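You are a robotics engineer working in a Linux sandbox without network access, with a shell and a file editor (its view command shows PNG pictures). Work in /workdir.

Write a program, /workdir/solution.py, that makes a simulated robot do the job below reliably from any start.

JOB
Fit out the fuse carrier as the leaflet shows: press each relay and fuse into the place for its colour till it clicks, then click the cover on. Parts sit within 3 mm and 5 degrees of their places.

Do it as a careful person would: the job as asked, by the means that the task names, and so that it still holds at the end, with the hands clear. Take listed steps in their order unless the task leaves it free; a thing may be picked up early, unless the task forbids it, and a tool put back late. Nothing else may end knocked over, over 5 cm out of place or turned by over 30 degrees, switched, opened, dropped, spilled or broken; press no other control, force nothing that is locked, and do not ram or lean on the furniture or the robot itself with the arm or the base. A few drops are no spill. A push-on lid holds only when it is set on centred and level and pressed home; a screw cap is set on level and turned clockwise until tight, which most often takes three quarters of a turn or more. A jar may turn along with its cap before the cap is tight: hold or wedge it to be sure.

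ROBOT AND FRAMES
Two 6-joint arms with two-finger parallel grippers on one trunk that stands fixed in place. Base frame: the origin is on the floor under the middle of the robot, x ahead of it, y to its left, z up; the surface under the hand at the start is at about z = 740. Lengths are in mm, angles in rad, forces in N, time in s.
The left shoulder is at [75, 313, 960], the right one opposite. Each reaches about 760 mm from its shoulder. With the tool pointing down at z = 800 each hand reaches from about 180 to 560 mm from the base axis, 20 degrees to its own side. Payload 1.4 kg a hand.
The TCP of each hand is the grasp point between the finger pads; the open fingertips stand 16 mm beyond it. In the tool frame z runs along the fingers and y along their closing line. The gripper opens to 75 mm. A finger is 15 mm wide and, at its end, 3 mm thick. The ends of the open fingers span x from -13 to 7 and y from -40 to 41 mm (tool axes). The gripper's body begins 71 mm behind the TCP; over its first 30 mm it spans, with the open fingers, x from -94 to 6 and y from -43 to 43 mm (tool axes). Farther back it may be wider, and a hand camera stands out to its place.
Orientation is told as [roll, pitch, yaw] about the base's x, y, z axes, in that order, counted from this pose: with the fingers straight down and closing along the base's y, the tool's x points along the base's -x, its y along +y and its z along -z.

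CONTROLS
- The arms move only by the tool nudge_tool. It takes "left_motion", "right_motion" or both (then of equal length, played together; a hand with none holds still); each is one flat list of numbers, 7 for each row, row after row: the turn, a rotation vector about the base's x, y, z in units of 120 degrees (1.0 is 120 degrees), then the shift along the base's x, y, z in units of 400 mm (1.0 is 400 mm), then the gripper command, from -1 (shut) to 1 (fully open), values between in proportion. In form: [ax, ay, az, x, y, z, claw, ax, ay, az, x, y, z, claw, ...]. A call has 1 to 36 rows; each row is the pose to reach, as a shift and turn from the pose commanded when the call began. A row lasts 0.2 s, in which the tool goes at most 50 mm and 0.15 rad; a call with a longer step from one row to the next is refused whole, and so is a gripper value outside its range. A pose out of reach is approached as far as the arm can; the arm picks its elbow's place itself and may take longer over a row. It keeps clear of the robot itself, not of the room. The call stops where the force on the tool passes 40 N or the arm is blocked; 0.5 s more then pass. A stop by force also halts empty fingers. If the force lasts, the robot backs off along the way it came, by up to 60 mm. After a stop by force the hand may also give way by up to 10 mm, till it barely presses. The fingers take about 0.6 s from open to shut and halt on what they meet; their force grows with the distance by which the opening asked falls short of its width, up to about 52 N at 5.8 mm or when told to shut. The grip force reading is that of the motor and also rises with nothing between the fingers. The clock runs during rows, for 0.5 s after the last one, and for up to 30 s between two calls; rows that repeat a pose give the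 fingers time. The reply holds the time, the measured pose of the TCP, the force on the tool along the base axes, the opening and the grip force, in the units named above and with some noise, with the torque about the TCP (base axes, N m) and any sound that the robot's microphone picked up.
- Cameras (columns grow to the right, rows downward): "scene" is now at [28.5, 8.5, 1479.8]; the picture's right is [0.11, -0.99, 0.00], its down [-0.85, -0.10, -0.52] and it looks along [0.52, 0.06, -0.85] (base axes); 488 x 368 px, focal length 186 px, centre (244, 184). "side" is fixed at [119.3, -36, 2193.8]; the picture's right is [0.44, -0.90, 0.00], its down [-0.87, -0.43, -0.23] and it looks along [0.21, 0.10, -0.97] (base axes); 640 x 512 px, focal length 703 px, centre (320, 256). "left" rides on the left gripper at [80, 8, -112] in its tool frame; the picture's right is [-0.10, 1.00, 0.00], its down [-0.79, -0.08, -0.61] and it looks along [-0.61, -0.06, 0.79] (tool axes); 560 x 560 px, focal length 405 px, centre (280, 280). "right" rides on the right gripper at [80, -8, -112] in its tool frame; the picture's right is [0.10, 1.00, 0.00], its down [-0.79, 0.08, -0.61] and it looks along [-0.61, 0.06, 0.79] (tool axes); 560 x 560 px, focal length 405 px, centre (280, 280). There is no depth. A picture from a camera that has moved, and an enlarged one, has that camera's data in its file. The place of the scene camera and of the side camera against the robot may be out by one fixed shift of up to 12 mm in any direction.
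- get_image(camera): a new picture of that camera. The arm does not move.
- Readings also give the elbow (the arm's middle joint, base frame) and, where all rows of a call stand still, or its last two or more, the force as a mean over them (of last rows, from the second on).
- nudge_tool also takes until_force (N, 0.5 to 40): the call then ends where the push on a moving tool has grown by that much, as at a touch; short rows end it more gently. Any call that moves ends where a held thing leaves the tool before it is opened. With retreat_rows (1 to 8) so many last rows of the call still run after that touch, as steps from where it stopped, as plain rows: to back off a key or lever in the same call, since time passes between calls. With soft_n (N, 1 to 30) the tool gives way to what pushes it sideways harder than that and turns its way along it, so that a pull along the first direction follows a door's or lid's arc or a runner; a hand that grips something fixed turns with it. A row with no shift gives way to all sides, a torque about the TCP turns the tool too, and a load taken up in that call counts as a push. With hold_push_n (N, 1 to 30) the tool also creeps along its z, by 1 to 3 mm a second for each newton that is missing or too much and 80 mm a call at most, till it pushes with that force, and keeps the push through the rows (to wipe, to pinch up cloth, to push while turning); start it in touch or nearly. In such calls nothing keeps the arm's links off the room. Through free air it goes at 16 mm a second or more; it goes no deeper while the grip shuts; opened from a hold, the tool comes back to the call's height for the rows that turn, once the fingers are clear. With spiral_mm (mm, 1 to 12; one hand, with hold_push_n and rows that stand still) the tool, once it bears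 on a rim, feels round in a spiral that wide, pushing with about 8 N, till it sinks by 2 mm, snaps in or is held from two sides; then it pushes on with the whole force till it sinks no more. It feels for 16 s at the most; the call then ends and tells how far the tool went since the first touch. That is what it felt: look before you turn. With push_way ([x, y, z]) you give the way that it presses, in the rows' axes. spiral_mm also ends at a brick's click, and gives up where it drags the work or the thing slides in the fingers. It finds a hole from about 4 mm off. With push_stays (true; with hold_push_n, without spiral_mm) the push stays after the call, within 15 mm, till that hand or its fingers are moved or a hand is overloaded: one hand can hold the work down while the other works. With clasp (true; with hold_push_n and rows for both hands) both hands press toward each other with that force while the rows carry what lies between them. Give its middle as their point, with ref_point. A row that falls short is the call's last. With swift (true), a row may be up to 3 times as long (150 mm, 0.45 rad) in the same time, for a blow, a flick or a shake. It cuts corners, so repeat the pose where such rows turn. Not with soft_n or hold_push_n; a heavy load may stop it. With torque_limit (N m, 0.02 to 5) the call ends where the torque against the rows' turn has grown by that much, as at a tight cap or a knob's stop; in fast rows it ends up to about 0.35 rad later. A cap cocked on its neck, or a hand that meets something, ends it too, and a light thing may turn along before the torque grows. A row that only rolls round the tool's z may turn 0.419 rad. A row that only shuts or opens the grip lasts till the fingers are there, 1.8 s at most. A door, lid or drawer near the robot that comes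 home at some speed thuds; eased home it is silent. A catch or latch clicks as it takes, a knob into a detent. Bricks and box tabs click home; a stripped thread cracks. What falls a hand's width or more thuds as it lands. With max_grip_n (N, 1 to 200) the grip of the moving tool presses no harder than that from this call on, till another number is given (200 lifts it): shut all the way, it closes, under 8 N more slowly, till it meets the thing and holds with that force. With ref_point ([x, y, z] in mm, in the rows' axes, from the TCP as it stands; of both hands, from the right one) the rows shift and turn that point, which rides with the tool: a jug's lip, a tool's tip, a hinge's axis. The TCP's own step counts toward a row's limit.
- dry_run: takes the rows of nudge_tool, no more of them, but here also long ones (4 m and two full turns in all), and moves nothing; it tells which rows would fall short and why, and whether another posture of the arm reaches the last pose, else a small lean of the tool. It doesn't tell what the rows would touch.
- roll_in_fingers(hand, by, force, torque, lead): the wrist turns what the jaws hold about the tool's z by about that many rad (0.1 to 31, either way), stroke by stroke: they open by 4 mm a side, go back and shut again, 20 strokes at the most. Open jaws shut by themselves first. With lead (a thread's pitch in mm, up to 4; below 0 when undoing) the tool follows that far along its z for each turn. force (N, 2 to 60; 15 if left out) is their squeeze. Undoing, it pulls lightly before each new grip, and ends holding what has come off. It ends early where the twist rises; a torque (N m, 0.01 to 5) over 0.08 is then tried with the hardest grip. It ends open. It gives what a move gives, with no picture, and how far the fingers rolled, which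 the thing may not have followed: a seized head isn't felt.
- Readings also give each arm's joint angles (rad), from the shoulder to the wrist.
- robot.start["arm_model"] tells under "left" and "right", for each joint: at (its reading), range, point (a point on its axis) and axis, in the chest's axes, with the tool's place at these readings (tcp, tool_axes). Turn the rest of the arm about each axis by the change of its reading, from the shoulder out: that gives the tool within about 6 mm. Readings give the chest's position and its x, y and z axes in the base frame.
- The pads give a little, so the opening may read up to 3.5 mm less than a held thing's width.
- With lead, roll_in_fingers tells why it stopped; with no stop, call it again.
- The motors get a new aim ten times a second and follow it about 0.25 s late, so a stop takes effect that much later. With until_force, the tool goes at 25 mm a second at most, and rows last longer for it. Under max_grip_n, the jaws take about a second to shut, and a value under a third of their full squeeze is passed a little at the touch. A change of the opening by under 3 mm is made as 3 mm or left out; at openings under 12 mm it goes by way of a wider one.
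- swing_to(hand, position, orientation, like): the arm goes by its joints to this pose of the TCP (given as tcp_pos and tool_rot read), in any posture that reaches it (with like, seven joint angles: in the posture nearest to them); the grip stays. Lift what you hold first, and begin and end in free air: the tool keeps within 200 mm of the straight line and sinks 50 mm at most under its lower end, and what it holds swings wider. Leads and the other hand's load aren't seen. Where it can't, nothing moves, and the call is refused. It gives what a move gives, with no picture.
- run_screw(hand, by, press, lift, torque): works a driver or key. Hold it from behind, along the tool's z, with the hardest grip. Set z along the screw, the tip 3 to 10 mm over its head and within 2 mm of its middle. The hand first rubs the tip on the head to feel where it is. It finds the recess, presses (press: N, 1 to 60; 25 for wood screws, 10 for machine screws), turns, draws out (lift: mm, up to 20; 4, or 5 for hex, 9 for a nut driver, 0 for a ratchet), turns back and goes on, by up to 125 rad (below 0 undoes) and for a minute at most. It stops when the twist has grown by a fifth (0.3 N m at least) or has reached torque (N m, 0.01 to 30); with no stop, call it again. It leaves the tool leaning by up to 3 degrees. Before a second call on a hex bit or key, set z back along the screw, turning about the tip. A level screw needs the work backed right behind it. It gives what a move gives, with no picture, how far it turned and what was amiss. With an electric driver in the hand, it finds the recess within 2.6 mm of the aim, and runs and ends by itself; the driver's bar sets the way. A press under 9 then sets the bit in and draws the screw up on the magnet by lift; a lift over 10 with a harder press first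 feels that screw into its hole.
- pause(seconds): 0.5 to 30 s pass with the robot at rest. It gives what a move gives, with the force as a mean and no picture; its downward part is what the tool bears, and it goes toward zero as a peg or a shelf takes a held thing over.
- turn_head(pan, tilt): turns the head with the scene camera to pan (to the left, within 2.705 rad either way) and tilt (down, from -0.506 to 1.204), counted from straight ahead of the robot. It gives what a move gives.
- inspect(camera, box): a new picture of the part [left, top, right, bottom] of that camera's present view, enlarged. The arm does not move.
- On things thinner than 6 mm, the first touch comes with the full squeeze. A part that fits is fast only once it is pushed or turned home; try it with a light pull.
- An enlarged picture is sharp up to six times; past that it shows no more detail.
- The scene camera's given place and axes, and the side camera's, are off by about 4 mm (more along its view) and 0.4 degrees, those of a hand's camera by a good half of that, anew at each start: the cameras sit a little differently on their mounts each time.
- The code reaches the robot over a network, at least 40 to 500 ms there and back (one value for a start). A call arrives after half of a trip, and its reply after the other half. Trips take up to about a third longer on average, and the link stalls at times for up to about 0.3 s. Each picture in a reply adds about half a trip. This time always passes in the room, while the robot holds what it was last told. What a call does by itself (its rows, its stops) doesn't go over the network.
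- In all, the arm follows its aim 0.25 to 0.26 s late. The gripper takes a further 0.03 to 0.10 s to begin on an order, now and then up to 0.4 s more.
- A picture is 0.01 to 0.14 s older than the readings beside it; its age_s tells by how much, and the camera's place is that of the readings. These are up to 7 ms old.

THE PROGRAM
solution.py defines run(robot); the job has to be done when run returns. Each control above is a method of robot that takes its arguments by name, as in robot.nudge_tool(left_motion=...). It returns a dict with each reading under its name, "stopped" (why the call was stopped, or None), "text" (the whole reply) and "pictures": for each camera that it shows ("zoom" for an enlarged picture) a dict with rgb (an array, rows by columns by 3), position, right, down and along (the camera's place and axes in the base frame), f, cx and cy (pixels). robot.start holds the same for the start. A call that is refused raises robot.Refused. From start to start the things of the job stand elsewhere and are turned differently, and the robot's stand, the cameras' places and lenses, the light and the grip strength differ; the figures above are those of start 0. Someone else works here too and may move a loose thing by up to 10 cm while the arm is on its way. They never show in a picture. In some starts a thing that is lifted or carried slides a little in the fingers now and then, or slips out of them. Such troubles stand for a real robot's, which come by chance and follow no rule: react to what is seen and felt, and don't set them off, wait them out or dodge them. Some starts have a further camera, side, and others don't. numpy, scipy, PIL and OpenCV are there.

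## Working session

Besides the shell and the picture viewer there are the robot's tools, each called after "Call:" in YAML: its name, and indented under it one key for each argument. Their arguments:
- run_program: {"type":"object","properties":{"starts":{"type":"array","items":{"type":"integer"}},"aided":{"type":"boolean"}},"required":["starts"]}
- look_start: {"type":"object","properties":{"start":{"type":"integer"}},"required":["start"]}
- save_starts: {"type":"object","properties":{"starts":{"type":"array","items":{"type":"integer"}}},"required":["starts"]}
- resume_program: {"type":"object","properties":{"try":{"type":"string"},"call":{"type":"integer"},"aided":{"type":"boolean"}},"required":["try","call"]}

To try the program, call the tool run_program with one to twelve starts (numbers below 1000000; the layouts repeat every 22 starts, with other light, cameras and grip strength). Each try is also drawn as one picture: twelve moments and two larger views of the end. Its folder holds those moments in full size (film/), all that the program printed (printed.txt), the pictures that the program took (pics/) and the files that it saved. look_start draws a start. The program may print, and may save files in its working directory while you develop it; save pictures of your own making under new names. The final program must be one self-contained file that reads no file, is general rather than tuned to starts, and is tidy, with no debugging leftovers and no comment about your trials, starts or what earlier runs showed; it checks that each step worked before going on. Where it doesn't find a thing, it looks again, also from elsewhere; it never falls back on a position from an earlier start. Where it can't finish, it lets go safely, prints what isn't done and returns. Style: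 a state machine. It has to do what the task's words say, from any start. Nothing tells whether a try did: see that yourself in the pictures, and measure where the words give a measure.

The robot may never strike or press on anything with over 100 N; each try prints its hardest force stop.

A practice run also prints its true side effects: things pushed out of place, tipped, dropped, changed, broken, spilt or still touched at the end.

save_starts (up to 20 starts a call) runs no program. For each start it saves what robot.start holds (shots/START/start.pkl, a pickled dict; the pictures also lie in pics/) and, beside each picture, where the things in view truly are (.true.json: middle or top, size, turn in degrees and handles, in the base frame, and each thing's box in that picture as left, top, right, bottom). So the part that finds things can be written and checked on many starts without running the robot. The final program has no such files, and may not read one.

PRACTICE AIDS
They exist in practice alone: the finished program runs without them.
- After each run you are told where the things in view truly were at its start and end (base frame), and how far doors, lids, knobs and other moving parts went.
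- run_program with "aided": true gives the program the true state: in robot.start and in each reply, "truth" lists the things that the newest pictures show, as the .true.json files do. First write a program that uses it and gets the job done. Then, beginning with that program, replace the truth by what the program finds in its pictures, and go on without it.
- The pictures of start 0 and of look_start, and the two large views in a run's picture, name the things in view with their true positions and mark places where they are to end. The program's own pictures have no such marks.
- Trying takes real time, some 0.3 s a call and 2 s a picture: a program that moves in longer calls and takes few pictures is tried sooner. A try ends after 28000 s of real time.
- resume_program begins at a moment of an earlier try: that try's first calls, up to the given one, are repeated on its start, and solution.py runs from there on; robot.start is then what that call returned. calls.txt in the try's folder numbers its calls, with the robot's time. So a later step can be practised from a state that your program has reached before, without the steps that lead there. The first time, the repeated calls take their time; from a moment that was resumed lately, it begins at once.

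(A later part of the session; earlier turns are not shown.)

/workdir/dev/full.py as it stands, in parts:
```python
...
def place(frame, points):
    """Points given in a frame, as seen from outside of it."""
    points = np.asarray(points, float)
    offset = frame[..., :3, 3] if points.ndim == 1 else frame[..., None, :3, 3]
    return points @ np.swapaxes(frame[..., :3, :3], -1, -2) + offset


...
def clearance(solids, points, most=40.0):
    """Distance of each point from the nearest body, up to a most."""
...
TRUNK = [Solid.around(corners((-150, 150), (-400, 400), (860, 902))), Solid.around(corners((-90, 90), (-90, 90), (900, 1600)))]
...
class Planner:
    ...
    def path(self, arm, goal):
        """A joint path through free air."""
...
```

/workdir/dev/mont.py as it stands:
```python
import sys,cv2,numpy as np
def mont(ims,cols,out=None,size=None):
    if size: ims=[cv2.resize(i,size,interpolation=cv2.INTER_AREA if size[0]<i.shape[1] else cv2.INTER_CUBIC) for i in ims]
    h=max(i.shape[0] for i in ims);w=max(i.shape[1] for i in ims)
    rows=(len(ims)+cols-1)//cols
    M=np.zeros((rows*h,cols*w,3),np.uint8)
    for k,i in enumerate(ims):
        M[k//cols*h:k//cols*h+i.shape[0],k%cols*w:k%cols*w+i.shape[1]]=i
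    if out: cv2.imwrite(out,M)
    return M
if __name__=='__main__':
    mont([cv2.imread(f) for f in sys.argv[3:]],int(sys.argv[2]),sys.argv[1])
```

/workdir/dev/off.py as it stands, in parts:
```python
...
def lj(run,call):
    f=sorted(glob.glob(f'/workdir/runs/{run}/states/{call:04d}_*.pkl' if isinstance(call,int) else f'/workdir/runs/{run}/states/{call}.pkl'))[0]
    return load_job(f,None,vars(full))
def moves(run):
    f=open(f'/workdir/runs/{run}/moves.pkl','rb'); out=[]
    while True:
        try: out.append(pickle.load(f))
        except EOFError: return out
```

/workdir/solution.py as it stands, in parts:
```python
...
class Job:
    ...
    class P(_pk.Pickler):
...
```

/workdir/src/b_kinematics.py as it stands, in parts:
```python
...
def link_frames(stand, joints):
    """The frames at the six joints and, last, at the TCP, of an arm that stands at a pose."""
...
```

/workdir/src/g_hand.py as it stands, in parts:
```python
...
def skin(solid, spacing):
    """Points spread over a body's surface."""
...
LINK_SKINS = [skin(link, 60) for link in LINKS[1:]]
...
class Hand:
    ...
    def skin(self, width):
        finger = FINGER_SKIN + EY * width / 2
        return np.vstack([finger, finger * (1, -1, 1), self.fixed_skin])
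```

```bash
cd /workdir && cat src/h_robot.py; sed -n 283,303p src/l_job.py
```

```text
# --------------------------------------------------------------- the robot

FULL_OPENING = 75.0
ROW_SHIFT, ROW_TURN, MOST_ROWS = 45.0, 0.135, 36
ROW_UNITS = np.array([400.0] * 3 + [120 * DEG] * 3)
# Prior spread of what is calibrated: joint offsets, sag, play, the camera's seat and the arm's stand.
ARM_PRIOR = np.array([[0.02, 0.02, 0.02, 0.05, 0.06, 0.06],
                      [1e-5, 0.01, 0.01, 0.01, 0.005, 1e-5],
                      [0.002, 0.001, 0.001, 0.002, 0.003, 0.003],
                      [2.0, 2.0, 5.0, 0.004, 0.004, 0.004],
                      [4.0, 4.0, 2.0, 0.008, 0.008, 1e-5]])
# How far each joint rests short of its aim, without and with its load: always, and against the way that it went.
DROOP = np.array([[0.0, 2.3, -3.4, 0.5, 0.0, 0.0], [0.0, -4.0, 2.5, -2.8, -3.0, 0.0]]) / 1000
FRICTION = np.array([[3.3, 6.1, 3.1, 5.0, 3.6, 4.8], [0.0, 8.5, 3.3, 2.8, 8.4, 0.0]]) / 1000
WEIGHTS = {FUSE: 0.05, RELAY: 0.2, COVER: 1.5}   # N


def camera_pose(picture):
    axes = np.column_stack([picture["right"], picture["down"], picture["along"]])
    return pose(Rotation.from_matrix(axes).as_matrix(), picture["position"])


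class Arm:
    """One arm's latest readings, and what calibration says about its true pose."""

    def __init__(self, name, start):
        self.name = name
        chest = pose(np.transpose(start["chest axes"]), start["chest position"])
        axis, shoulder = place(chest, start["arm_model"][name]["point"][:2])
        self.base = np.array([axis[0], axis[1], shoulder[2]])
        self.drawn_stand = shift(self.base)
        self.errors = np.zeros_like(ARM_PRIOR)
        self.drift = np.zeros(6)   # the way that each joint last went, from -1 to 1
        self.joints = None
        self.read(start)
        self.aim = self.joints     # where the motors are told to go
        self.troubles = []         # postures in which a step has failed
        self.opening = self.width
        self.drawn_mount = inverse(forward(self.drawn_stand, self.joints)) @ camera_pose(start["pictures"][name])
        self.hand = Hand(self.drawn_mount)
        self.part = None           # what the hand holds
        self.hold = None           # and its pose in the tool frame

    def read(self, reply):
        turned = pose(Rotation.from_euler("xyz", reply[self.name + "_tool_rot"]).as_matrix())
        self.note_pose(shift(reply[self.name + "_tcp_pos"]) @ turned @ POINTING_DOWN)
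        self.width, self.posture = reply[self.name + "_width"], reply[self.name + "_joint angles"]
        self.force = np.array(reply[self.name + "_contact_force"])  # DEV
        self.torque = np.array(reply[self.name + "_ft_torque"]) * 1000  # DEV

    def note_pose(self, reading):
        joints = solve_joints(self.drawn_stand, reading)
        if self.joints is not None:
            self.drift = np.clip(self.drift + (joints - self.joints) / 0.002, -1, 1)
        self.joints = joints

    def misreading(self, joints, drift=0.0):
        return self.errors[0] + self.errors[1] * gravity_load(self.drawn_stand, joints) + self.errors[2] * drift

    def frames_at(self, joints, drift=0.0):
        return link_frames(self.stand, joints + self.misreading(joints, drift))

    def tool_at(self, joints, drift=0.0):
        return self.frames_at(joints, drift)[-1]

    def joints_for(self, tool):
        """The readings at which the tool truly has this pose."""
        joints = solve_joints(self.stand, tool)
        return joints - self.misreading(joints - self.errors[0])

    @property
    def tool(self):
        return self.tool_at(self.joints, self.drift)

    def solids(self, joints=None, loaded=False):
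        """The bulk of the hand, of the arm's links and, if asked for, of what it holds."""
        frames = self.frames_at(self.joints if joints is None else joints, self.drift)
        load = self.part.shape.solids(frames[-1] @ self.hold) if loaded and self.part else []
        return self.hand.solids(self.spread, frames[-1]) + [link.at(f) for link, f in zip(LINKS, frames[1:])] + load

    @property
    def spread(self):
        """How far apart the pads are; on a held thing the opening reads less than that."""
        if self.part is None:
            return self.width
        return (self.part.shape.high - self.part.shape.low)[np.abs(self.hold[1, :3]).argmax()]

    def lag(self, joints, way):
        """How far the joints stay short of their aims in each of these postures."""
        load = gravity_load(self.drawn_stand, joints)
        lag = DROOP[0] + DROOP[1] * load + (FRICTION[0] + FRICTION[1] * abs(load)) * way
        if self.part:
            middles = place(self.tool_at(joints) @ self.hold, self.part.shape.corners.mean(0))
            lag -= [self.strain(posture, middle, WEIGHTS[self.part.shape]) for posture, middle in zip(joints, middles)]
        return lag

    def awkwardness(self, joints):
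        """A cost for postures near those that failed and near the joints' ends; infinite beyond the ends."""
        room = np.minimum(joints - JOINT_LOW, JOINT_HIGH - joints)
        cost = np.exp(-np.maximum(room, 0) / (0.1, 0.1, 0.3, 0.1, 0.1, 0.1)).sum(-1)
        cost += sum(0.7 * np.exp(-(length(joints - trouble) / 0.4) ** 2) for trouble in self.troubles)
        return np.where(room.min(-1) > 0.015, cost, np.inf)

    def strain(self, joints, point, force):
        """How far the soft joints must be aimed past a posture to push straight down at a point."""
        return -force * jacobian(self.stand, joints + self.misreading(joints), point)[2] / STIFFNESS

    @property
    def mount(self):
        return self.drawn_mount @ from_twist(self.errors[3])

    @property
    def stand(self):
        return self.drawn_stand @ from_twist(self.errors[4])


class Rig:
    """The robot's controls, in terms of joint paths and calibrated pictures."""

    def __init__(self, robot):
        self.robot = robot
        self.arms = [Arm(name, robot.start) for name in ("left", "right")]
        self.lenses = dict(robot.start["pictures"])
        self.balance = {camera: np.ones(3) for camera in self.lenses}
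        self.head_error = np.eye(4)
        self.reply = robot.start
        self.clicks = 0

    def other(self, arm):
        return self.arms[arm is self.arms[0]]

    def call(self, control, **arguments):
        try:
            reply = getattr(self.robot, control)(**arguments)
        except self.robot.Refused as refusal:
            raise Setback(f"{control} was refused: {refusal}") from refusal
        if "left_tcp_pos" in reply:
            self.reply = reply
            for arm in self.arms:
                arm.read(reply)
        self.clicks += any(sound in reply["text"] for sound in ("click", "snap"))
        return reply

    # Pictures

    def lens(self, camera, frame=None):
        """A camera's whole field of view, as it stands or at a given pose, without a new picture."""
        picture = self.lenses[camera]
        if frame is None:
            arm = next((a for a in self.arms if a.name == camera), None)
            frame = arm.tool @ arm.mount if arm else camera_pose(picture) @ self.head_error
        return View(camera, picture["rgb"], picture["f"], np.array([picture["cx"], picture["cy"]]) - 0.5, frame)

    def picture(self, camera, box=None):
        """A new picture of a camera's view, or of a box in it, with its colour cast taken out."""
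        if box is None:
            picture = self.call("get_image", camera=camera)["pictures"][camera]
        else:
            picture = self.call("inspect", camera=camera, box=[round(v) for v in box])["pictures"]["zoom"]
        view = View(camera, np.float32(picture["rgb"] * self.balance[camera]), picture["f"],
                    np.array([picture["cx"], picture["cy"]]) - 0.5, camera_pose(picture) @ self.head_error)
        for arm in self.arms:
            if arm.name == camera:
                arm.note_pose(camera_pose(picture) @ inverse(arm.drawn_mount))
                view.frame = arm.tool @ arm.mount
        return view

    def look(self, camera, points=None):
        """A new picture, enlarged as far as still shows the given points, and exposed for the table."""
        box = None
        if points is not None:
            lens = self.lens(camera)
            pixels = np.clip(lens.pixels(points), 0, lens.size)
            size = lens.size * np.clip((np.ptp(pixels, axis=0) / lens.size).max(), 1 / 6, 1)
            corner = np.round(np.clip((pixels.min(0) + pixels.max(0) - size) / 2, 0, lens.size - np.ceil(size)))
            box = np.r_[corner, corner + size]
        view = self.picture(camera, box)
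        small = cv2.resize(view.rgb, None, fx=0.2, fy=0.2, interpolation=cv2.INTER_AREA)
        table = small[likeness(small, "table") > 0.5, 1]
        if len(table) > 0.04 * small.size:
            view.rgb *= np.clip(TABLE_COLOUR[1] / np.percentile(table, 60), 0.7, 1.4)
        trace("view", view, self)
        return view

    def panorama(self, points, zoom=5):
        """One sharp head picture of all these points, put together from enlarged ones."""
        wide = self.look("scene")
        pixels = np.clip(wide.pixels(points), 0, wide.size - 1)
        tile = wide.size // zoom
        low = np.minimum(np.floor(pixels.min(0)), wide.size - tile)
        span = np.maximum(np.ceil(pixels.max(0)) - low, tile)
        size = tuple((span * zoom).astype(int))
        whole = View("scene", None, wide.focal * zoom, (wide.centre - low + 0.5) * zoom - 0.5, wide.frame)

        def enlarged(view, image):
            factor = whole.focal / view.focal
            return cv2.warpAffine(image, np.column_stack([np.eye(2) * factor, whole.centre - view.centre * factor]), size)

        whole.rgb = enlarged(wide, wide.rgb)
        starts = [np.linspace(0, s - t, int(np.ceil((s - 2) / (t - 2)))) for s, t in zip(span, tile)]
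        for corner in np.round(low + np.column_stack(grid(*starts))):
            view = self.picture("scene", np.r_[corner, corner + tile])
            inside = enlarged(view, np.ones(view.rgb.shape[:2], np.float32)) > 0.999
            sharp = enlarged(view, view.rgb)[inside]
            whole.rgb[inside] = sharp * whole.rgb[inside].mean(0, float) / sharp.mean(0, float)
        trace("view", whole, self)
        return whole

    def balance_on_table(self, views, level, blockers):
        """Set a camera's colour balance from the table in some of its pictures."""
        spots = corners(np.arange(250, 700, 12), np.arange(-450, 450, 12), level)
        colours = np.vstack([sample(blur(view.rgb, 1.5), view.pixels(spots))[
            view.shows(view.pixels(spots)) & ~hidden_by(blockers, spots, view.eye, 12)] for view in views])
        if len(colours) > 20:
            lit = colours[colours.sum(1) >= np.percentile(colours.sum(1), 25)]
            self.balance[views[0].camera] *= TABLE_COLOUR / np.median(lit, axis=0)

    def turn_head(self, pan, tilt):
        self.call("turn_head", pan=float(pan), tilt=float(tilt))
        self.call("pause", seconds=0.5)
        self.lenses["scene"] = self.call("get_image", camera="scene")["pictures"]["scene"]

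    # Motion

    def send(self, arm, aims, **options):
        """Aim the joints at each of these in turn; tells why the arm stopped, if it did."""
        rows, last = [], arm.aim
        for aim in np.clip(aims, JOINT_LOW - (0, 0, 0.08, 0.01, 0, 0.02), JOINT_HIGH + (0, 0, 0, 0.01, 0, 0.02)):
            for count in itertools.count(1):
                stretch = np.linspace(last, aim, count + 1)
                tools = forward(arm.drawn_stand, stretch)
                steps = offset_between(tools[:-1], tools[1:])
                if length(steps[:, :3]).max() < ROW_SHIFT and length(steps[:, 3:]).max() < ROW_TURN:
                    break
            rows.extend(stretch[1:])
            last = aim
        for first in range(0, len(rows), MOST_ROWS):
            batch = np.array(rows[first:first + MOST_ROWS])
            offsets = offset_between(forward(arm.drawn_stand, arm.aim), forward(arm.drawn_stand, batch)) / ROW_UNITS
            claw = np.full(len(batch), np.clip(2 * arm.opening / FULL_OPENING - 1, -1, 1))
            motion = np.column_stack([offsets[:, 3:], offsets[:, :3], claw]).ravel().tolist()
            reply = self.call("nudge_tool", **{arm.name + "_motion": motion}, **options)
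            arm.aim = batch[-1]
            if reply["stopped"] or f"{arm.name} hand out of reach" in reply["text"]:
                stopped = reply["stopped"] or "the arm can't go there"
                trace("  stopped", arm.name, stopped)
                arm.aim = arm.joints
                return stopped
        return None

    def follow(self, arm, path, strain=0.0):
        """Go along a joint path, leading each joint by its lag."""
        path = np.atleast_2d(path)
        steps = np.diff(np.vstack([arm.joints, path]), axis=0)
        ways = list(itertools.accumulate(steps / 0.004, lambda way, step: np.clip(way + step, -1, 1), initial=0))[1:]
        return self.send(arm, path + arm.lag(path, np.array(ways)) + strain)

    def glide(self, arm, tool, pace=8.0, force=0.0):
        """Move the tool in a straight line, `pace` mm a row, bearing down with a force, and ease it to rest."""
        start = arm.tool_at(arm.joints)
        offset = offset_between(start, tool)
        span = max(length(offset[:3]), 150 * length(offset[3:]), 1.0)
        left = [0.0, 0.4]
        while left[-1] < span:
            left.append(left[-1] + min(left[-1] + 0.2, pace))
        tools = moved(start, (1 - np.array(left[-2::-1]) / span)[:, None] * offset)
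        path = arm.joints_for(tools)
        strain = [arm.strain(joints, place(at, FINGERTIP), force) for joints, at in zip(path, tools)] if force else 0.0
        return self.follow(arm, path, strain)

    def push(self, arm, tool, point, force):
        """From a touch, push straight down through a point toward a pose of the tool, and ease off again."""
        rising = np.linspace(0, 1, min(int(force / 1.5) + 2, 16))
        shares = np.r_[rising[1:], 1, 1, rising[:0:-4], 0]
        path = np.tile(arm.joints_for(tool), (len(shares), 1))
        return self.follow(arm, path, np.outer(shares, arm.strain(arm.joints, point, force)))

    def anchor(self, arm):
        """In free air, tell the arm its aim outright, so that shifts count from a known pose again."""
        tool = forward(arm.drawn_stand, arm.aim)
        turned = Rotation.from_matrix((tool @ inverse(POINTING_DOWN))[:3, :3])
        with contextlib.suppress(Setback):
            self.call("swing_to", hand=arm.name, position=tool[:3, 3].tolist(),
                      orientation=turned.as_euler("xyz").tolist(), like=list(arm.posture))

    def set_opening(self, arm, opening, **options):
        arm.opening = opening
        return self.send(arm, [arm.aim], **options)
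            rig.balance_on_table(views[3:], scene.table, scene.solids())
            self.park(arm)
        calibration.solve()
        trace("calibrated", calibration.carrier[:3, 3], [(a.errors[0] / DEG, a.errors[3, :3]) for a in rig.arms])
        self.calibration = calibration  # DEV
        scene.carrier_moved(calibration.carrier)
        self.align_head()
        self.calibrated = True
        return State.READ_LEAFLET

    def read_leaflet(self):
        scene = self.scene
        for leaflet in scene.all_of(LEAFLET):
            view = self.rig.look("scene", place(leaflet.frame @ PLAN_ON_LEAFLET, 1.5 * PLAN.corners))
            if colours := read_plan(view, leaflet.frame):
                scene.sockets = [Socket(f"K{k + 1}", RELAY, colours[k], shift(spot), 0) for k, spot in enumerate(RELAY_PLACES)]
                scene.sockets += [Socket(f"F{k + 1}", FUSE, colours[len(RELAY_PLACES) + k], shift(spot), 1 + k // 4)
                                  for k, spot in enumerate(FUSE_PLACES)]
                scene.sockets.append(Socket("cover", COVER, "dark", shift(COVER_SEAT * EZ), 3))
                return State.CHOOSE
        self.turn_head()
```

```bash
cd /workdir && cat dev/off.py | head -50; grep -l "meet the robot" runs/02*/log.txt; grep -n "meet the robot" runs/02*/log.txt | cut -c1-260 | head -20
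```

```text
import sys,pickle,glob,time; sys.path.insert(0,'/workdir/dev')
import full
from full import *
from mont import mont
np.set_printoptions(precision=2,suppress=True,linewidth=200)
def verbose(on=True): full.trace=(lambda *a: print(*a) if a[0]!='view' else None) if on else (lambda *a:None)
def lv(run,n):
    d=pickle.load(open(f'/workdir/runs/{run}/views/{n:04d}.pkl','rb'))
    v=View(d['camera'],cv2.imdecode(d['rgb'],1)[...,::-1].copy(),d['focal'],d['centre'],d['frame'],None if d['free'] is None else cv2.imdecode(d['free'],0))
    for k in d:
        if k not in ('rgb','free'): setattr(v,k,d[k])
    v.rgb=v.rgb.astype(np.float32)*d.get('gain',1)
    return v
def nv(run): return len(glob.glob(f'/workdir/runs/{run}/views/*.pkl'))
def bgr(v,g=.7): return (255*np.clip(v.rgb[...,::-1]/255.,0,1)**g).astype(np.uint8)
def dots(im,uv,c=(0,0,255),r=1):
    for u in np.reshape(uv,(-1,2)):
        if abs(u).max()<5000: cv2.circle(im,tuple(int(round(x*16)) for x in u),int(r*16),c,-1,cv2.LINE_AA,4)
    return im
def label(im,t): cv2.putText(im,str(t),(4,18),0,.6,(255,0,255),2); return im
D6=np.array([1,1,1,DEG,DEG,DEG])
def wire(v,shape,frame,radius=None,size=240,text=''):
    radius=radius or shape.radius*1.4; c=place(frame,shape.middle); k=size/2/(radius*v.scale(c)); o=v.pixels(c)*k-size/2
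    im=cv2.warpAffine(bgr(v),np.column_stack([np.eye(2)*k,-o]),(size,size),flags=cv2.INTER_CUBIC)
    return label(dots(im,v.pixels(place(frame,shape.points[shape.edges_seen(v,frame)>0]))*k-o,(255,0,255),.6),text)
exec(open('/workdir/dev/snap.py').read())
def lj(run,call):
    f=sorted(glob.glob(f'/workdir/runs/{run}/states/{call:04d}_*.pkl' if isinstance(call,int) else f'/workdir/runs/{run}/states/{call}.pkl'))[0]
    return load_job(f,None,vars(full))
def moves(run):
    f=open(f'/workdir/runs/{run}/moves.pkl','rb'); out=[]
    while True:
        try: out.append(pickle.load(f))
        except EOFError: return out
runs/024_start10/log.txt
runs/025_start9/log.txt
runs/028_start13/log.txt
runs/024_start10/log.txt:359:c378 v92 436s   TEXT right hand out of reach, approached as far as the arm can: row 20 (row 20: the arm would meet the robot's body; short by 9.0 mm and 0.017 rad)
runs/024_start10/log.txt:363:c380 v93 437s   TEXT right hand out of reach, approached as far as the arm can: row 2 (row 2: the arm would meet the robot's body; short by 5.0 mm and 0.017 rad)
runs/024_start10/log.txt:365:c381 v93 437s   TEXT right hand out of reach, approached as far as the arm can: row 2 (row 2: the arm would meet the robot's body; short by 5.0 mm and 0.017 rad)
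runs/024_start10/log.txt:367:c382 v93 437s   TEXT right hand out of reach, approached as far as the arm can: row 1 (row 1: the arm would meet the robot's body; short by 3.0 mm and 0.0 rad)
runs/024_start10/log.txt:369:c383 v93 438s   TEXT right hand out of reach, approached as far as the arm can: row 3 (row 3: the arm would meet the robot's body; short by 5.0 mm and 0.017 rad)
runs/025_start9/log.txt:767:c888 v214 1016s   TEXT left hand out of reach, approached as far as the arm can: row 8 (row 8: the arm would meet the robot's body; short by 3.0 mm and 0.0 rad)
runs/028_start13/log.txt:560:c689 v154 777s   TEXT left hand out of reach, approached as far as the arm can: row 2 (row 2: the arm would meet the robot's body; short by 4.0 mm and 0.0 rad)
runs/028_start13/log.txt:572:c710 v157 788s   TEXT left hand out of reach, approached as far as the arm can: row 4 (row 4: the arm would meet the robot's body; short by 4.0 mm and 0.0 rad)
runs/028_start13/log.txt:584:c731 v160 800s   TEXT left hand out of reach, approached as far as the arm can: row 4 (row 4: the arm would meet the robot's body; short by 5.0 mm and 0.0 rad)
```

```bash
cd /workdir/dev && cat > w1.py <<'E'
from off import *
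m=moves('028_start13'); print(m[0].keys() if hasattr(m[0],'keys') else type(m[0]))
x=[k for k in m if k['call'] in (689,)] if hasattr(m[0],'keys') else None
print({k:(v if k!='truth' else None) for k,v in x[0].items() if k not in('args',)} if x else m[0])
E
python w1.py 2>&1 | cut -c1-900; grep -n "moves.pkl" -B8 -A6 harness.py | cut -c1-220
```

```text
dict_keys(['call', 'arm', 'q0', 'aim0', 'aims', 'q1', 'stopped', 'parts', 'force', 'torque', 'width', 'opening', 't', 'goal'])
{'call': 689, 'arm': 'left', 'q0': array([ 1.24,  0.5 ,  2.32,  0.64, -0.34, -0.76]), 'aim0': array([ 1.24,  0.51,  2.32,  0.64, -0.35, -0.76]), 'aims': array([[ 1.23,  0.51,  2.32,  0.63, -0.35, -0.76],
       [ 1.23,  0.54,  2.33,  0.59, -0.36, -0.76],
       [ 1.23,  0.55,  2.34,  0.57, -0.37, -0.76],
       [ 1.22,  0.56,  2.34,  0.56, -0.38, -0.76],
       [ 1.22,  0.56,  2.34,  0.55, -0.38, -0.76],
       [ 1.22,  0.57,  2.35,  0.55, -0.38, -0.76],
       [ 1.22,  0.57,  2.35,  0.55, -0.38, -0.76]]), 'q1': array([ 1.24,  0.51,  2.32,  0.61, -0.35, -0.75]), 'stopped': "the arm can't go there", 'parts': None, 'force': array([ 0.1, -0.4,  1.1]), 'torque': array([-10.,   0.,   0.]), 'width': 41.1, 'opening': np.float64(41.0), 't': 1048.7, 'goal': array([ 1.23,  0.56,  2.34,  0.55, -0.37, -0.76])}
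19-    _TRUTH[0] = r.get('truth', _TRUTH[0])
20-    x = [l for l in r['text'].split('\n') if not l.startswith(('left_', 'right_', 't:', 'chest', 'head', 'right joints', 'left joints', 'stopped in', 'stops so far'))]
21-    if x and control not in ('inspect', 'get_image'): trace('  TEXT', ' | '.join(x)[:300])
22-    return r
23-Rig.call = _logged
24-
25-import traceback as _tb, gzip as _gz, types as _ty
26-_os.makedirs('states', exist_ok=True)
27:_MOVES = open('moves.pkl', 'wb')
28-_send = Rig.send
29-def _sent(self, arm, aims, **k):
30-    q0, a0, parts = arm.joints, arm.aim, None
31-    r = _send(self, arm, aims, **k)
32-    _pk.dump(dict(call=_CALLS[0], arm=arm.name, q0=q0, aim0=a0, aims=np.array(aims), q1=arm.joints, stopped=r, parts=parts, force=arm.force, torque=arm.torque, width=arm.width, opening=arm.opening, t=self.reply['t'], 
33-    arm.goal = None
```

```bash
cd /workdir/dev && cat > w1.py <<'E'
from off import *
import os
job=lj('028_start13',int(os.path.basename(sorted(glob.glob('/workdir/runs/028_start13/states/06*'))[-1])[:4]))
def rooms(arm,q,w):
    fr=link_frames(arm.drawn_stand,q)
    return np.array([clearance(TRUNK,place(fr[-1],arm.hand.skin(w))).min()]+[clearance(TRUNK,place(f,p)).min() for f,p in zip(fr[2:],LINK_SKINS)])
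for run,calls in (('028_start13',(689,710,731)),('025_start9',(888,)),('024_start10',(378,380,383))):
    for k in moves(run):
        if k['call'] in calls:
            arm=[a for a in job.rig.arms if a.name==k['arm']][0]
            fr=link_frames(arm.drawn_stand,k['q1']); P=place(fr[-1],arm.hand.skin(k['width'])); i=clearance(TRUNK,P).argmin()
            print(run,k['call'],k['q1'],rooms(arm,k['q1'],k['width']),P[i],arm.hand.skin(k['width'])[i],fr[-1][:3,3])
# smallest that passed
out=[]
for run in [os.path.basename(d) for d in glob.glob('/workdir/runs/02[4-8]*')]:
    for k in moves(run):
        if not k['stopped']:
            arm=[a for a in job.rig.arms if a.name==k['arm']][0]
            out.append((rooms(arm,k['q1'],k['width']).min(),run,k['call'],k['q1'],rooms(arm,k['q1'],k['width'])))
out.sort(key=lambda o:o[0])
for o in out[:10]: print(*o)
out.sort(key=lambda o:-o[3][2])
for o in out[:6]: print(*o)
E
python w1.py 2>&1 | cut -c1-250; cat ../src/g_hand.py; cat ../src/b_kinematics.py | head -40
```

```text
028_start13 689 [ 1.24  0.51  2.32  0.61 -0.35 -0.75] [38.1 40.  40. ] [188.1  413.5  903.84] [  77.79   21.94 -107.09] [200.4 445.  774. ]
028_start13 710 [ 1.22  0.53  2.32  0.6  -0.34 -0.77] [40. 40. 40.] [186.11 431.78 752.13] [-4.   20.55 16.  ] [202.5 444.2 768.6]
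028_start13 731 [ 1.22  0.54  2.32  0.6  -0.34 -0.77] [40. 40. 40.] [185.93 431.18 752.48] [-4.   20.55 16.  ] [202.3 443.7 768.9]
025_start9 888 [-1.02  0.51  2.06  0.33  0.64 -1.38] [21.12 40.   40.  ] [165.22 -21.26 845.35] [  81.62   22.34 -139.52] [315.5   9.3 789.6]
024_start10 378 [ 1.02  0.53  1.9   0.5  -0.61  1.25] [13.91 40.   40.  ] [163.88  21.98 854.21] [  95.5   -23.26 -128.96] [318.    1.  808.4]
024_start10 380 [ 1.02  0.53  1.91  0.5  -0.61  1.24] [14.63 40.   40.  ] [163.42  21.31 852.73] [  95.5   -23.26 -128.96] [317.6   1.1 806.8]
024_start10 383 [ 1.02  0.54  1.91  0.5  -0.61  1.24] [14.28 40.   40.  ] [162.72  20.52 852.52] [  95.5   -23.26 -128.96] [316.8   0.2 806.3]
3.525773075927745 024_start9 211 [-1.24  1.07  0.91  0.7  -0.01 -0.06] [35.17  3.53 40.  ]
4.583237390428593 024_start9 213 [-1.24  1.12  0.84  0.71 -0.02 -0.05] [33.99  4.58 40.  ]
4.961928312303712 024_start10 389 [ 1.03  0.49  1.89  0.6  -0.62  1.28] [ 4.96 40.   40.  ]
7.079957948820407 024_start9 215 [-1.24  1.21  0.75  0.7  -0.02 -0.05] [36.72  7.08 40.  ]
7.187831811682912 024_start9 214 [-1.24  1.2   0.76  0.7  -0.02 -0.05] [36.86  7.19 40.  ]
7.27557137469347 024_start9 216 [-1.24  1.16  0.71  0.79 -0.02 -0.05] [38.01  7.28 40.  ]
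13.91267847174953 024_start10 378 [ 1.02  0.53  1.9   0.5  -0.61  1.25] [13.91 40.   40.  ]
14.283920172438513 024_start10 383 [ 1.02  0.54  1.91  0.5  -0.61  1.24] [14.28 40.   40.  ]
14.628628200949322 024_start10 380 [ 1.02  0.53  1.91  0.5  -0.61  1.24] [14.63 40.   40.  ]
14.628628200949379 024_start10 381 [ 1.02  0.53  1.91  0.5  -0.61  1.24] [14.63 40.   40.  ]
40.0 026_start2 995 [ 0.06  0.18  2.79 -0.55  0.06 -0.01] [40. 40. 40.]
31.822264891749484 028_start11 906 [ 0.06  0.16  2.74  0.2   0.   -1.94] [31.82 40.   40.  ]
40.0 026_start2 998 [ 0.08  0.29  2.74 -0.63  0.01  0.02] [40. 40. 40.]
31.41805715153282 028_start11 905 [ 0.06  0.15  2.74  0.21  0.   -1.93] [31.42 40.   40.  ]
40.0 026_start2 999 [ 0.08  0.29  2.74 -0.62  0.01  0.02] [40. 40. 40.]
32.085373615749006 028_start11 904 [ 0.06  0.09  2.73  0.28  0.   -1.93] [32.09 40.   40.  ]
# ---------------------------------------------------------- the hand's bulk

FINGER_CORNER = np.array([7.0, 0.0, 14.2])   # the fingertip's corner on the camera's side
FINGERTIP = np.array([1.5, 0.0, 16.0])       # the middle of the fingers' ends
TOWARD_FINGERTIPS = turn(1, -30 * DEG)       # axes whose z is the camera's line of sight to them


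def slabs(*sections):
    """A body through rectangles across the tool, each given as z, x from, x to, y from, y to."""
    return Solid.around(np.vstack([corners((x0, x1), (y0, y1), z) for z, x0, x1, y0, y1 in sections]))


def skin(solid, spacing):
    """Points spread over a body's surface."""
    points = [solid.corners]
    for triangle in solid.corners[ConvexHull(solid.corners).simplices]:
        a, b = grid(*[np.linspace(0, 1, int(2 * cdist(triangle, triangle).max() / spacing) + 2)] * 2)
        points.append((np.column_stack([a, b, 1 - a - b]) @ triangle)[a + b < 1.001])
    points = np.vstack(points)
    kept = []
    while len(points):
        kept.append(points[0])
        points = points[length(points - points[0]) > spacing * (0.4 if len(kept) < len(solid.corners) else 0.8)]
    return np.array(kept)


FINGER = [slabs((16, -4, 7, 0, 3), (-4, -27, 7, 0, 7)),
          slabs((-4, -27, 7, 0, 7), (-55, -94, 7, 0, 23), (-71, -94, 7, 0, 25))]
PALM = [slabs((-64, -94, 6, -45, 45), (-102, -94, 6, -45, 45)),
        slabs((-102, -78, -10, -34, 34), (-195, -78, -10, -34, 34))]
LINKS = [Solid.block(42, 45, -45, UPPER_ARM + 42), Solid.around(corners((-90, 35), (-38, 38), (-35, FOREARM + 35))),
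         Solid.block(45, 36, -32, WRIST + 32)]
FINGER_SKIN = np.vstack([skin(FINGER[0], 6), skin(FINGER[1], 17)])
LINK_SKINS = [skin(link, 60) for link in LINKS[1:]]
OTHER_FINGER = np.diag([1.0, -1.0, 1.0, 1.0])


class Hand:
    """The gripper with its camera, in the tool frame."""

    def __init__(self, mount):
        camera = Solid.block(14, 14, -24, 4).at(mount)
        stick = Solid.around(np.vstack([CUBE * 5 + place(mount, -12 * EZ), CUBE * 5 + (-15, 0, -115)]))
        self.fixed = PALM + [camera, stick]
        self.fixed_skin = np.vstack([skin(solid, spacing) for solid, spacing in zip(self.fixed, (30, 40, 18, 20))])

    def solids(self, width, tool):
        return [piece.at(tool @ side @ shift(EY * width / 2)) for side in (np.eye(4), OTHER_FINGER)
                for piece in FINGER] + [solid.at(tool) for solid in self.fixed]

    def skin(self, width):
        finger = FINGER_SKIN + EY * width / 2
        return np.vstack([finger, finger * (1, -1, 1), self.fixed_skin])
# -------------------------------------------------------------- kinematics

UPPER_ARM, FOREARM, ELBOW_BEND = 264.0, 252.2, 0.2402
SHOULDER_OUT, WRIST = 20.0, 74.0
WRIST_TO_TCP = np.array([44.0, 0.0, 166.5])
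STIFFNESS = np.array([80, 80, 80, 10, 10, 10]) * 1000.0   # N mm / rad
JOINT_LOW = np.array([-2.0, -1.0, ELBOW_BEND + 0.12, -1.52, -1.45, -2.03])
JOINT_HIGH = np.array([2.0, 2.0, 2.85, 1.52, 1.45, 2.03])
POINTING_DOWN = turn(1, np.pi)


def link_frames(stand, joints):
    """The frames at the six joints and, last, at the TCP, of an arm that stands at a pose."""
    q = np.moveaxis(np.asarray(joints), -1, 0)
    steps = [stand @ turn(2, q[0]),
             shift(EX * SHOULDER_OUT) @ turn(1, q[1]),
             shift(EZ * UPPER_ARM) @ turn(1, q[2] - ELBOW_BEND),
             shift(EZ * FOREARM) @ turn(1, q[3] + ELBOW_BEND),
             shift(EZ * WRIST) @ turn(0, -q[4]),
             turn(2, q[5]),
             shift(WRIST_TO_TCP)]
    return list(itertools.accumulate(steps, np.matmul))


def forward(stand, joints):
    return link_frames(stand, joints)[-1]


def solve_joints(stand, tool):
    """Joint angles for tool poses; the elbow lies below its range where a pose is too far."""
    tool = inverse(stand) @ tool
    wrist = place(tool, -WRIST_TO_TCP)
    azimuth = heading(wrist)
    local = turn(2, -azimuth) @ tool
    pitch = np.arctan2(local[..., 0, 2], local[..., 2, 2]) % (2 * np.pi)
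    sway = np.arcsin(np.clip(local[..., 1, 2], -1, 1))
    roll = heading((turn(0, sway) @ turn(1, -pitch) @ local)[..., :3, 0])
    out = length(wrist[..., :2]) - SHOULDER_OUT - WRIST * np.sin(pitch)
    up = wrist[..., 2] - WRIST * np.cos(pitch)
    cosine = (out ** 2 + up ** 2 - UPPER_ARM ** 2 - FOREARM ** 2) / (2 * UPPER_ARM * FOREARM)
```

```bash
cd /workdir/dev && cat ../src/f_sight.py
```

```text
# ------------------------------------------------------- recognising things
# Pictures are balanced so that the table has TABLE_COLOUR.

TABLE_COLOUR = np.array([180.0, 169.0, 144.0])
HUES = {"red": (2, 11, 0.3), "orange": (21, 8, 0.3), "yellow": (49, 9, 0.4), "green": (131, 35, 0.25),
        "blue": (222, 35, 0.33), "wood": (33, 5.5, 0.32)}   # hue and its tolerance in degrees, least saturation
BRIGHT_COLOURS = ("red", "orange", "yellow", "green", "blue")


def likeness(rgb, colour):
    """How much each pixel looks like a colour, from 0 to 1."""
    def above(value, limit, softness):
        return np.clip(0.5 + (value - limit) / softness, 0, 1)

    hue, saturation, value = cv2.split(cv2.cvtColor(np.float32(rgb / TABLE_COLOUR[0]), cv2.COLOR_RGB2HSV))
    warmth = (rgb[..., 0] - rgb[..., 2]) / (rgb.max(-1) + 1)
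    if colour == "black":
        glossy = 0.75 * above(0.07, warmth, 0.06) * above(0.9, value, 0.1)
        return np.maximum(above(0.47, value, 0.15), glossy) * above(0.38, saturation, 0.1)
    if colour == "dark":
        return above(0.55, value, 0.15) * above(0.38, saturation, 0.1)
    if colour == "paper":
        return above(0.14, warmth, 0.05) * above(value, 0.55, 0.1) * above(0.2, saturation, 0.1)
    if colour == "table":
        return above(warmth, 0.14, 0.05) * above(0.32, saturation, 0.06) * above(value, 0.45, 0.1)
    middle, tolerance, least = HUES[colour]
    return (above(tolerance, abs((hue - middle + 180) % 360 - 180), 3) * above(saturation, least, 0.1)
            * above(value, 0.16, 0.08))


def blobs(view, mask, least, most, point):
    """The middles of a mask's patches whose areas, in mm2 near a point's level, lie in a range."""
    _, _, boxes, middles = cv2.connectedComponentsWithStats(mask.astype(np.uint8))
    areas = [area / view.scale(view.on_level(middle, point[2])) ** 2 if area > 5 else 0
             for area, middle in zip(boxes[1:, 4], middles[1:])]
    return [middles[1 + i] for i in np.argsort(areas)[::-1] if least < areas[i] < most]


@dataclass
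class Fit:
    """A pose found in a picture."""
    frame: np.ndarray
    score: float     # for ranking rival poses in the same picture
    support: float   # the share of the edges that were found
    fill: float      # the share of the body that has its colour
    shown: float     # the share of the edges that aren't hidden


def best_of(fits):
    return max(fits, key=lambda fit: fit.score)


class Patch:
    """The part of a picture round one thing, made ready for matching a shape."""

    def __init__(self, view, point, radius, colour, blockers, pixels=170):
        self.source = view, point, radius, colour
        self.view = view = view.around(point, radius, pixels / radius)
        self.scale = view.scale(point)
        self.grain = 1 / min(self.scale, self.source[0].scale(point))   # the finest detail, in mm
        self.blockers = [solid for solid in blockers if view.outline([solid]).any()]
        known = view.outline(self.blockers) > 0
        self.own = likeness(blur(view.rgb, 0.7), colour)
        foreign = 1 - likeness(blur(view.rgb, 0.7), "table")
        self.layers = np.log(view.rgb + 25) / 0.08
        self.judged = (view.free > 0) & ~known
        if colour in HUES:
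            self.judged |= (view.free > 0) & (self.own > 0.5)
            self.layers = np.dstack([self.layers, 3 * self.own])
            foreign = np.clip(foreign - self.own, 0, 1)
        self.votes = np.dstack([2 * self.own - 1, foreign - 0.5]) * self.judged[..., None]

    def match(self, shape, frame, reach):
        """Look for each of a shape's edges up to `reach` mm to either side of where it should be."""
        view, worth = self.view, shape.edges_seen(self.view, frame)
        seen = np.flatnonzero(worth)
        points = place(frame, shape.points[seen])
        seen = seen[view.shows(view.pixels(points)) & ~hidden_by(self.blockers, points, view.eye, 0)]
        pixels, normals = across(view, place(frame, shape.points[seen]), shape.directions[seen] @ frame[:3, :3].T)
        span = max(reach, 1.5 * self.grain) * self.scale
        count = int(np.clip(span / 0.5, 3, 16))
        offsets = np.arange(-count - 1, count + 2) * span / count
        spots = pixels[:, None] + offsets[:, None] * normals[:, None]
        stride = normals[:, None] * max(span / count, 0.9 * self.grain * self.scale)
        contrast = length(sample(self.layers, spots + stride) - sample(self.layers, spots - stride))
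        before, here, after = contrast[:, :-2], contrast[:, 1:-1], contrast[:, 2:]
        strength = here ** 2 / (here ** 2 + 1) * ((here >= before) & (here > after))
        peak = (strength * here ** 0.2 * np.exp(-0.7 * (offsets[1:-1] / span) ** 2)).argmax(1)
        before, here, after, strength = (a[np.arange(len(peak)), peak] for a in (before, here, after, strength))
        between = np.clip((after - before) / np.maximum(4 * here - 2 * before - 2 * after, 1e-6), -0.5, 0.5)
        found = pixels + normals * (offsets[peak + 1] + between * span / count)[:, None]
        return Matches(view, shape.points[seen], found, normals, worth[seen] * strength, worth[seen])

    def regions(self, shape, frame):
        """Masks of a shape's body and of the rest of it."""
        body = self.view.outline([shape.body.at(frame)])
        return np.dstack([body, self.view.outline(shape.solids(frame)[1:]) & ~body])

    def judge(self, shape, frame, slack=0.3):
        slack = max(slack, 0.6 * self.grain, 0.006 * shape.radius)
        matches = self.match(shape, frame, 2.5 * slack)
        found = (matches.weights * np.exp(-0.5 * (matches.misses(frame) / slack) ** 2)).sum()
        worth, regions = matches.worth.sum(), self.regions(shape, frame)
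        score = (found - 0.4 * worth) + (regions * self.votes).sum() / (2 * shape.spacing * self.scale) ** 2
        body, doubt = (regions[..., 0] > 0) & self.judged, 0.03 * regions[..., 0].sum() + 1
        return Fit(frame, score, found / (worth + 1), (self.own[body].sum() + 0.45 * doubt) / (body.sum() + doubt),
                   worth / shape.edges_seen(self.view, frame).sum())

    def refine(self, shape, frame, spread, reach, expected=None):
        """Draw a pose onto the edges, looking less and less far for them."""
        expected = frame if expected is None else expected
        for step in np.geomspace(reach, max(0.45, 1.5 * self.grain), 6):
            frame = fit_pose(frame, [self.match(shape, frame, step)], 0.35 * step, expected, spread)
        return self.judge(shape, frame)

    def slide(self, shape, frames, level):
        """Slide each pose over the picture, on its level or at its distance; gives the best places, best first."""
        view = self.view
        slopes = [cv2.Sobel(self.layers, -1, dx, 1 - dx) / 4 for dx in (1, 0)]
        edges = ((slopes[0] + 1j * slopes[1]) ** 2).sum(-1)
        edges *= view.free / (abs(edges) + 6)
        image = np.dstack([self.votes / (2 * shape.spacing * self.scale) ** 2, edges.real, edges.imag]).astype(np.float32)
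        found = []
        for frame in frames:
            worth = shape.edges_seen(view, frame)
            seen = worth > 0
            pixels, normals = across(view, place(frame, shape.points[seen]), shape.directions[seen] @ frame[:3, :3].T)
            columns, rows = np.clip(np.round(pixels).astype(int), 0, view.size - 1).T
            drawn = np.zeros_like(edges)
            np.add.at(drawn, (rows, columns), worth[seen] * (normals @ (1, 1j)) ** 2)
            template = np.dstack([self.regions(shape, frame), drawn.real, drawn.imag]).astype(np.float32)
            scores = cv2.matchTemplate(image, template[rows.min():rows.max() + 1, columns.min():columns.max() + 1],
                                       cv2.TM_CCORR)
            _, top, _, corner = cv2.minMaxLoc(scores)
            middle = place(frame, shape.middle)
            pixel = view.pixels(middle) + corner - (columns.min(), rows.min())
            moved_to = view.on_level(pixel, middle[2]) if level else view.eye + view.rays(pixel) * length(middle - view.eye)
            found.append((top - 0.35 * worth.sum(), shift(moved_to - middle) @ frame))
        return [frame for _, frame in sorted(found, key=lambda pair: -pair[0])]

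    def search(self, shape, frames, spread, level=True):
        """The best fit that can be reached from any of these poses."""
        coarse = Patch(*self.source, self.blockers, pixels=40)
        return best_of(self.refine(shape, frame, spread, 2.5 * coarse.grain) for frame in coarse.slide(shape, frames, level)[:8])


def lying_poses(shape, view, pixel, level, leaning=False):
    """All the ways in which a thing may lie on a level with its body at a pixel."""
    rests = list(RESTS.get(shape, [np.eye(4)]))
    if leaning:
        rests += [turn(axis, angle * DEG) @ rests[0] for axis in (0, 1) for angle in (-40, -18, 18, 40)]
    frames = []
    for rest in rests:
        yaws = np.arange(0, 180 if abs(rest[2, 2]) > 0.99 else 360, 12 if shape in RESTS else 5) * DEG
        if shape is LEAFLET:
            yaws = heading(view.rays(pixel)) + np.arange(-135, -44, 5) * DEG
        for frame in shape.resting(turn(2, yaws) @ rest, level):
            middle = place(frame, shape.middle)
            frames.append(shift(view.on_level(pixel, middle[2]) - middle) @ frame)
    return frames


def read_plan(view, leaflet):
    """The colours that the leaflet's picture from above gives to K1..K4 and F1..F8."""
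    expected = leaflet @ PLAN_ON_LEAFLET
    patch = Patch(view, expected[:3, 3], 100, "dark", [])
    fit = best_of(patch.refine(PLAN, expected @ shift(start), spread_of((10, 10, 8), 0.02, expected), 5)
                  for start in corners((-7, 0, 7), (-7, 0, 7), 0))
    maps = np.dstack([likeness(blur(patch.view.rgb, 0.7), colour) for colour in BRIGHT_COLOURS])
    colours = []
    for spot in np.vstack([RELAY_PLACES, FUSE_PLACES]):
        area = (spot + corners(np.arange(-8, 9), np.arange(-9, 10, 3), 0)) * PLAN_SCALE
        shares = sample(maps, patch.view.pixels(place(fit.frame, area))).mean(0)
        colours.append(BRIGHT_COLOURS[shares.argmax()] if shares.max() > 0.12 else "black")
    trace("leaflet", fit.support, fit.fill, colours)
    return colours if fit.support > 0.5 and "black" not in colours[len(RELAY_PLACES):] else None
```

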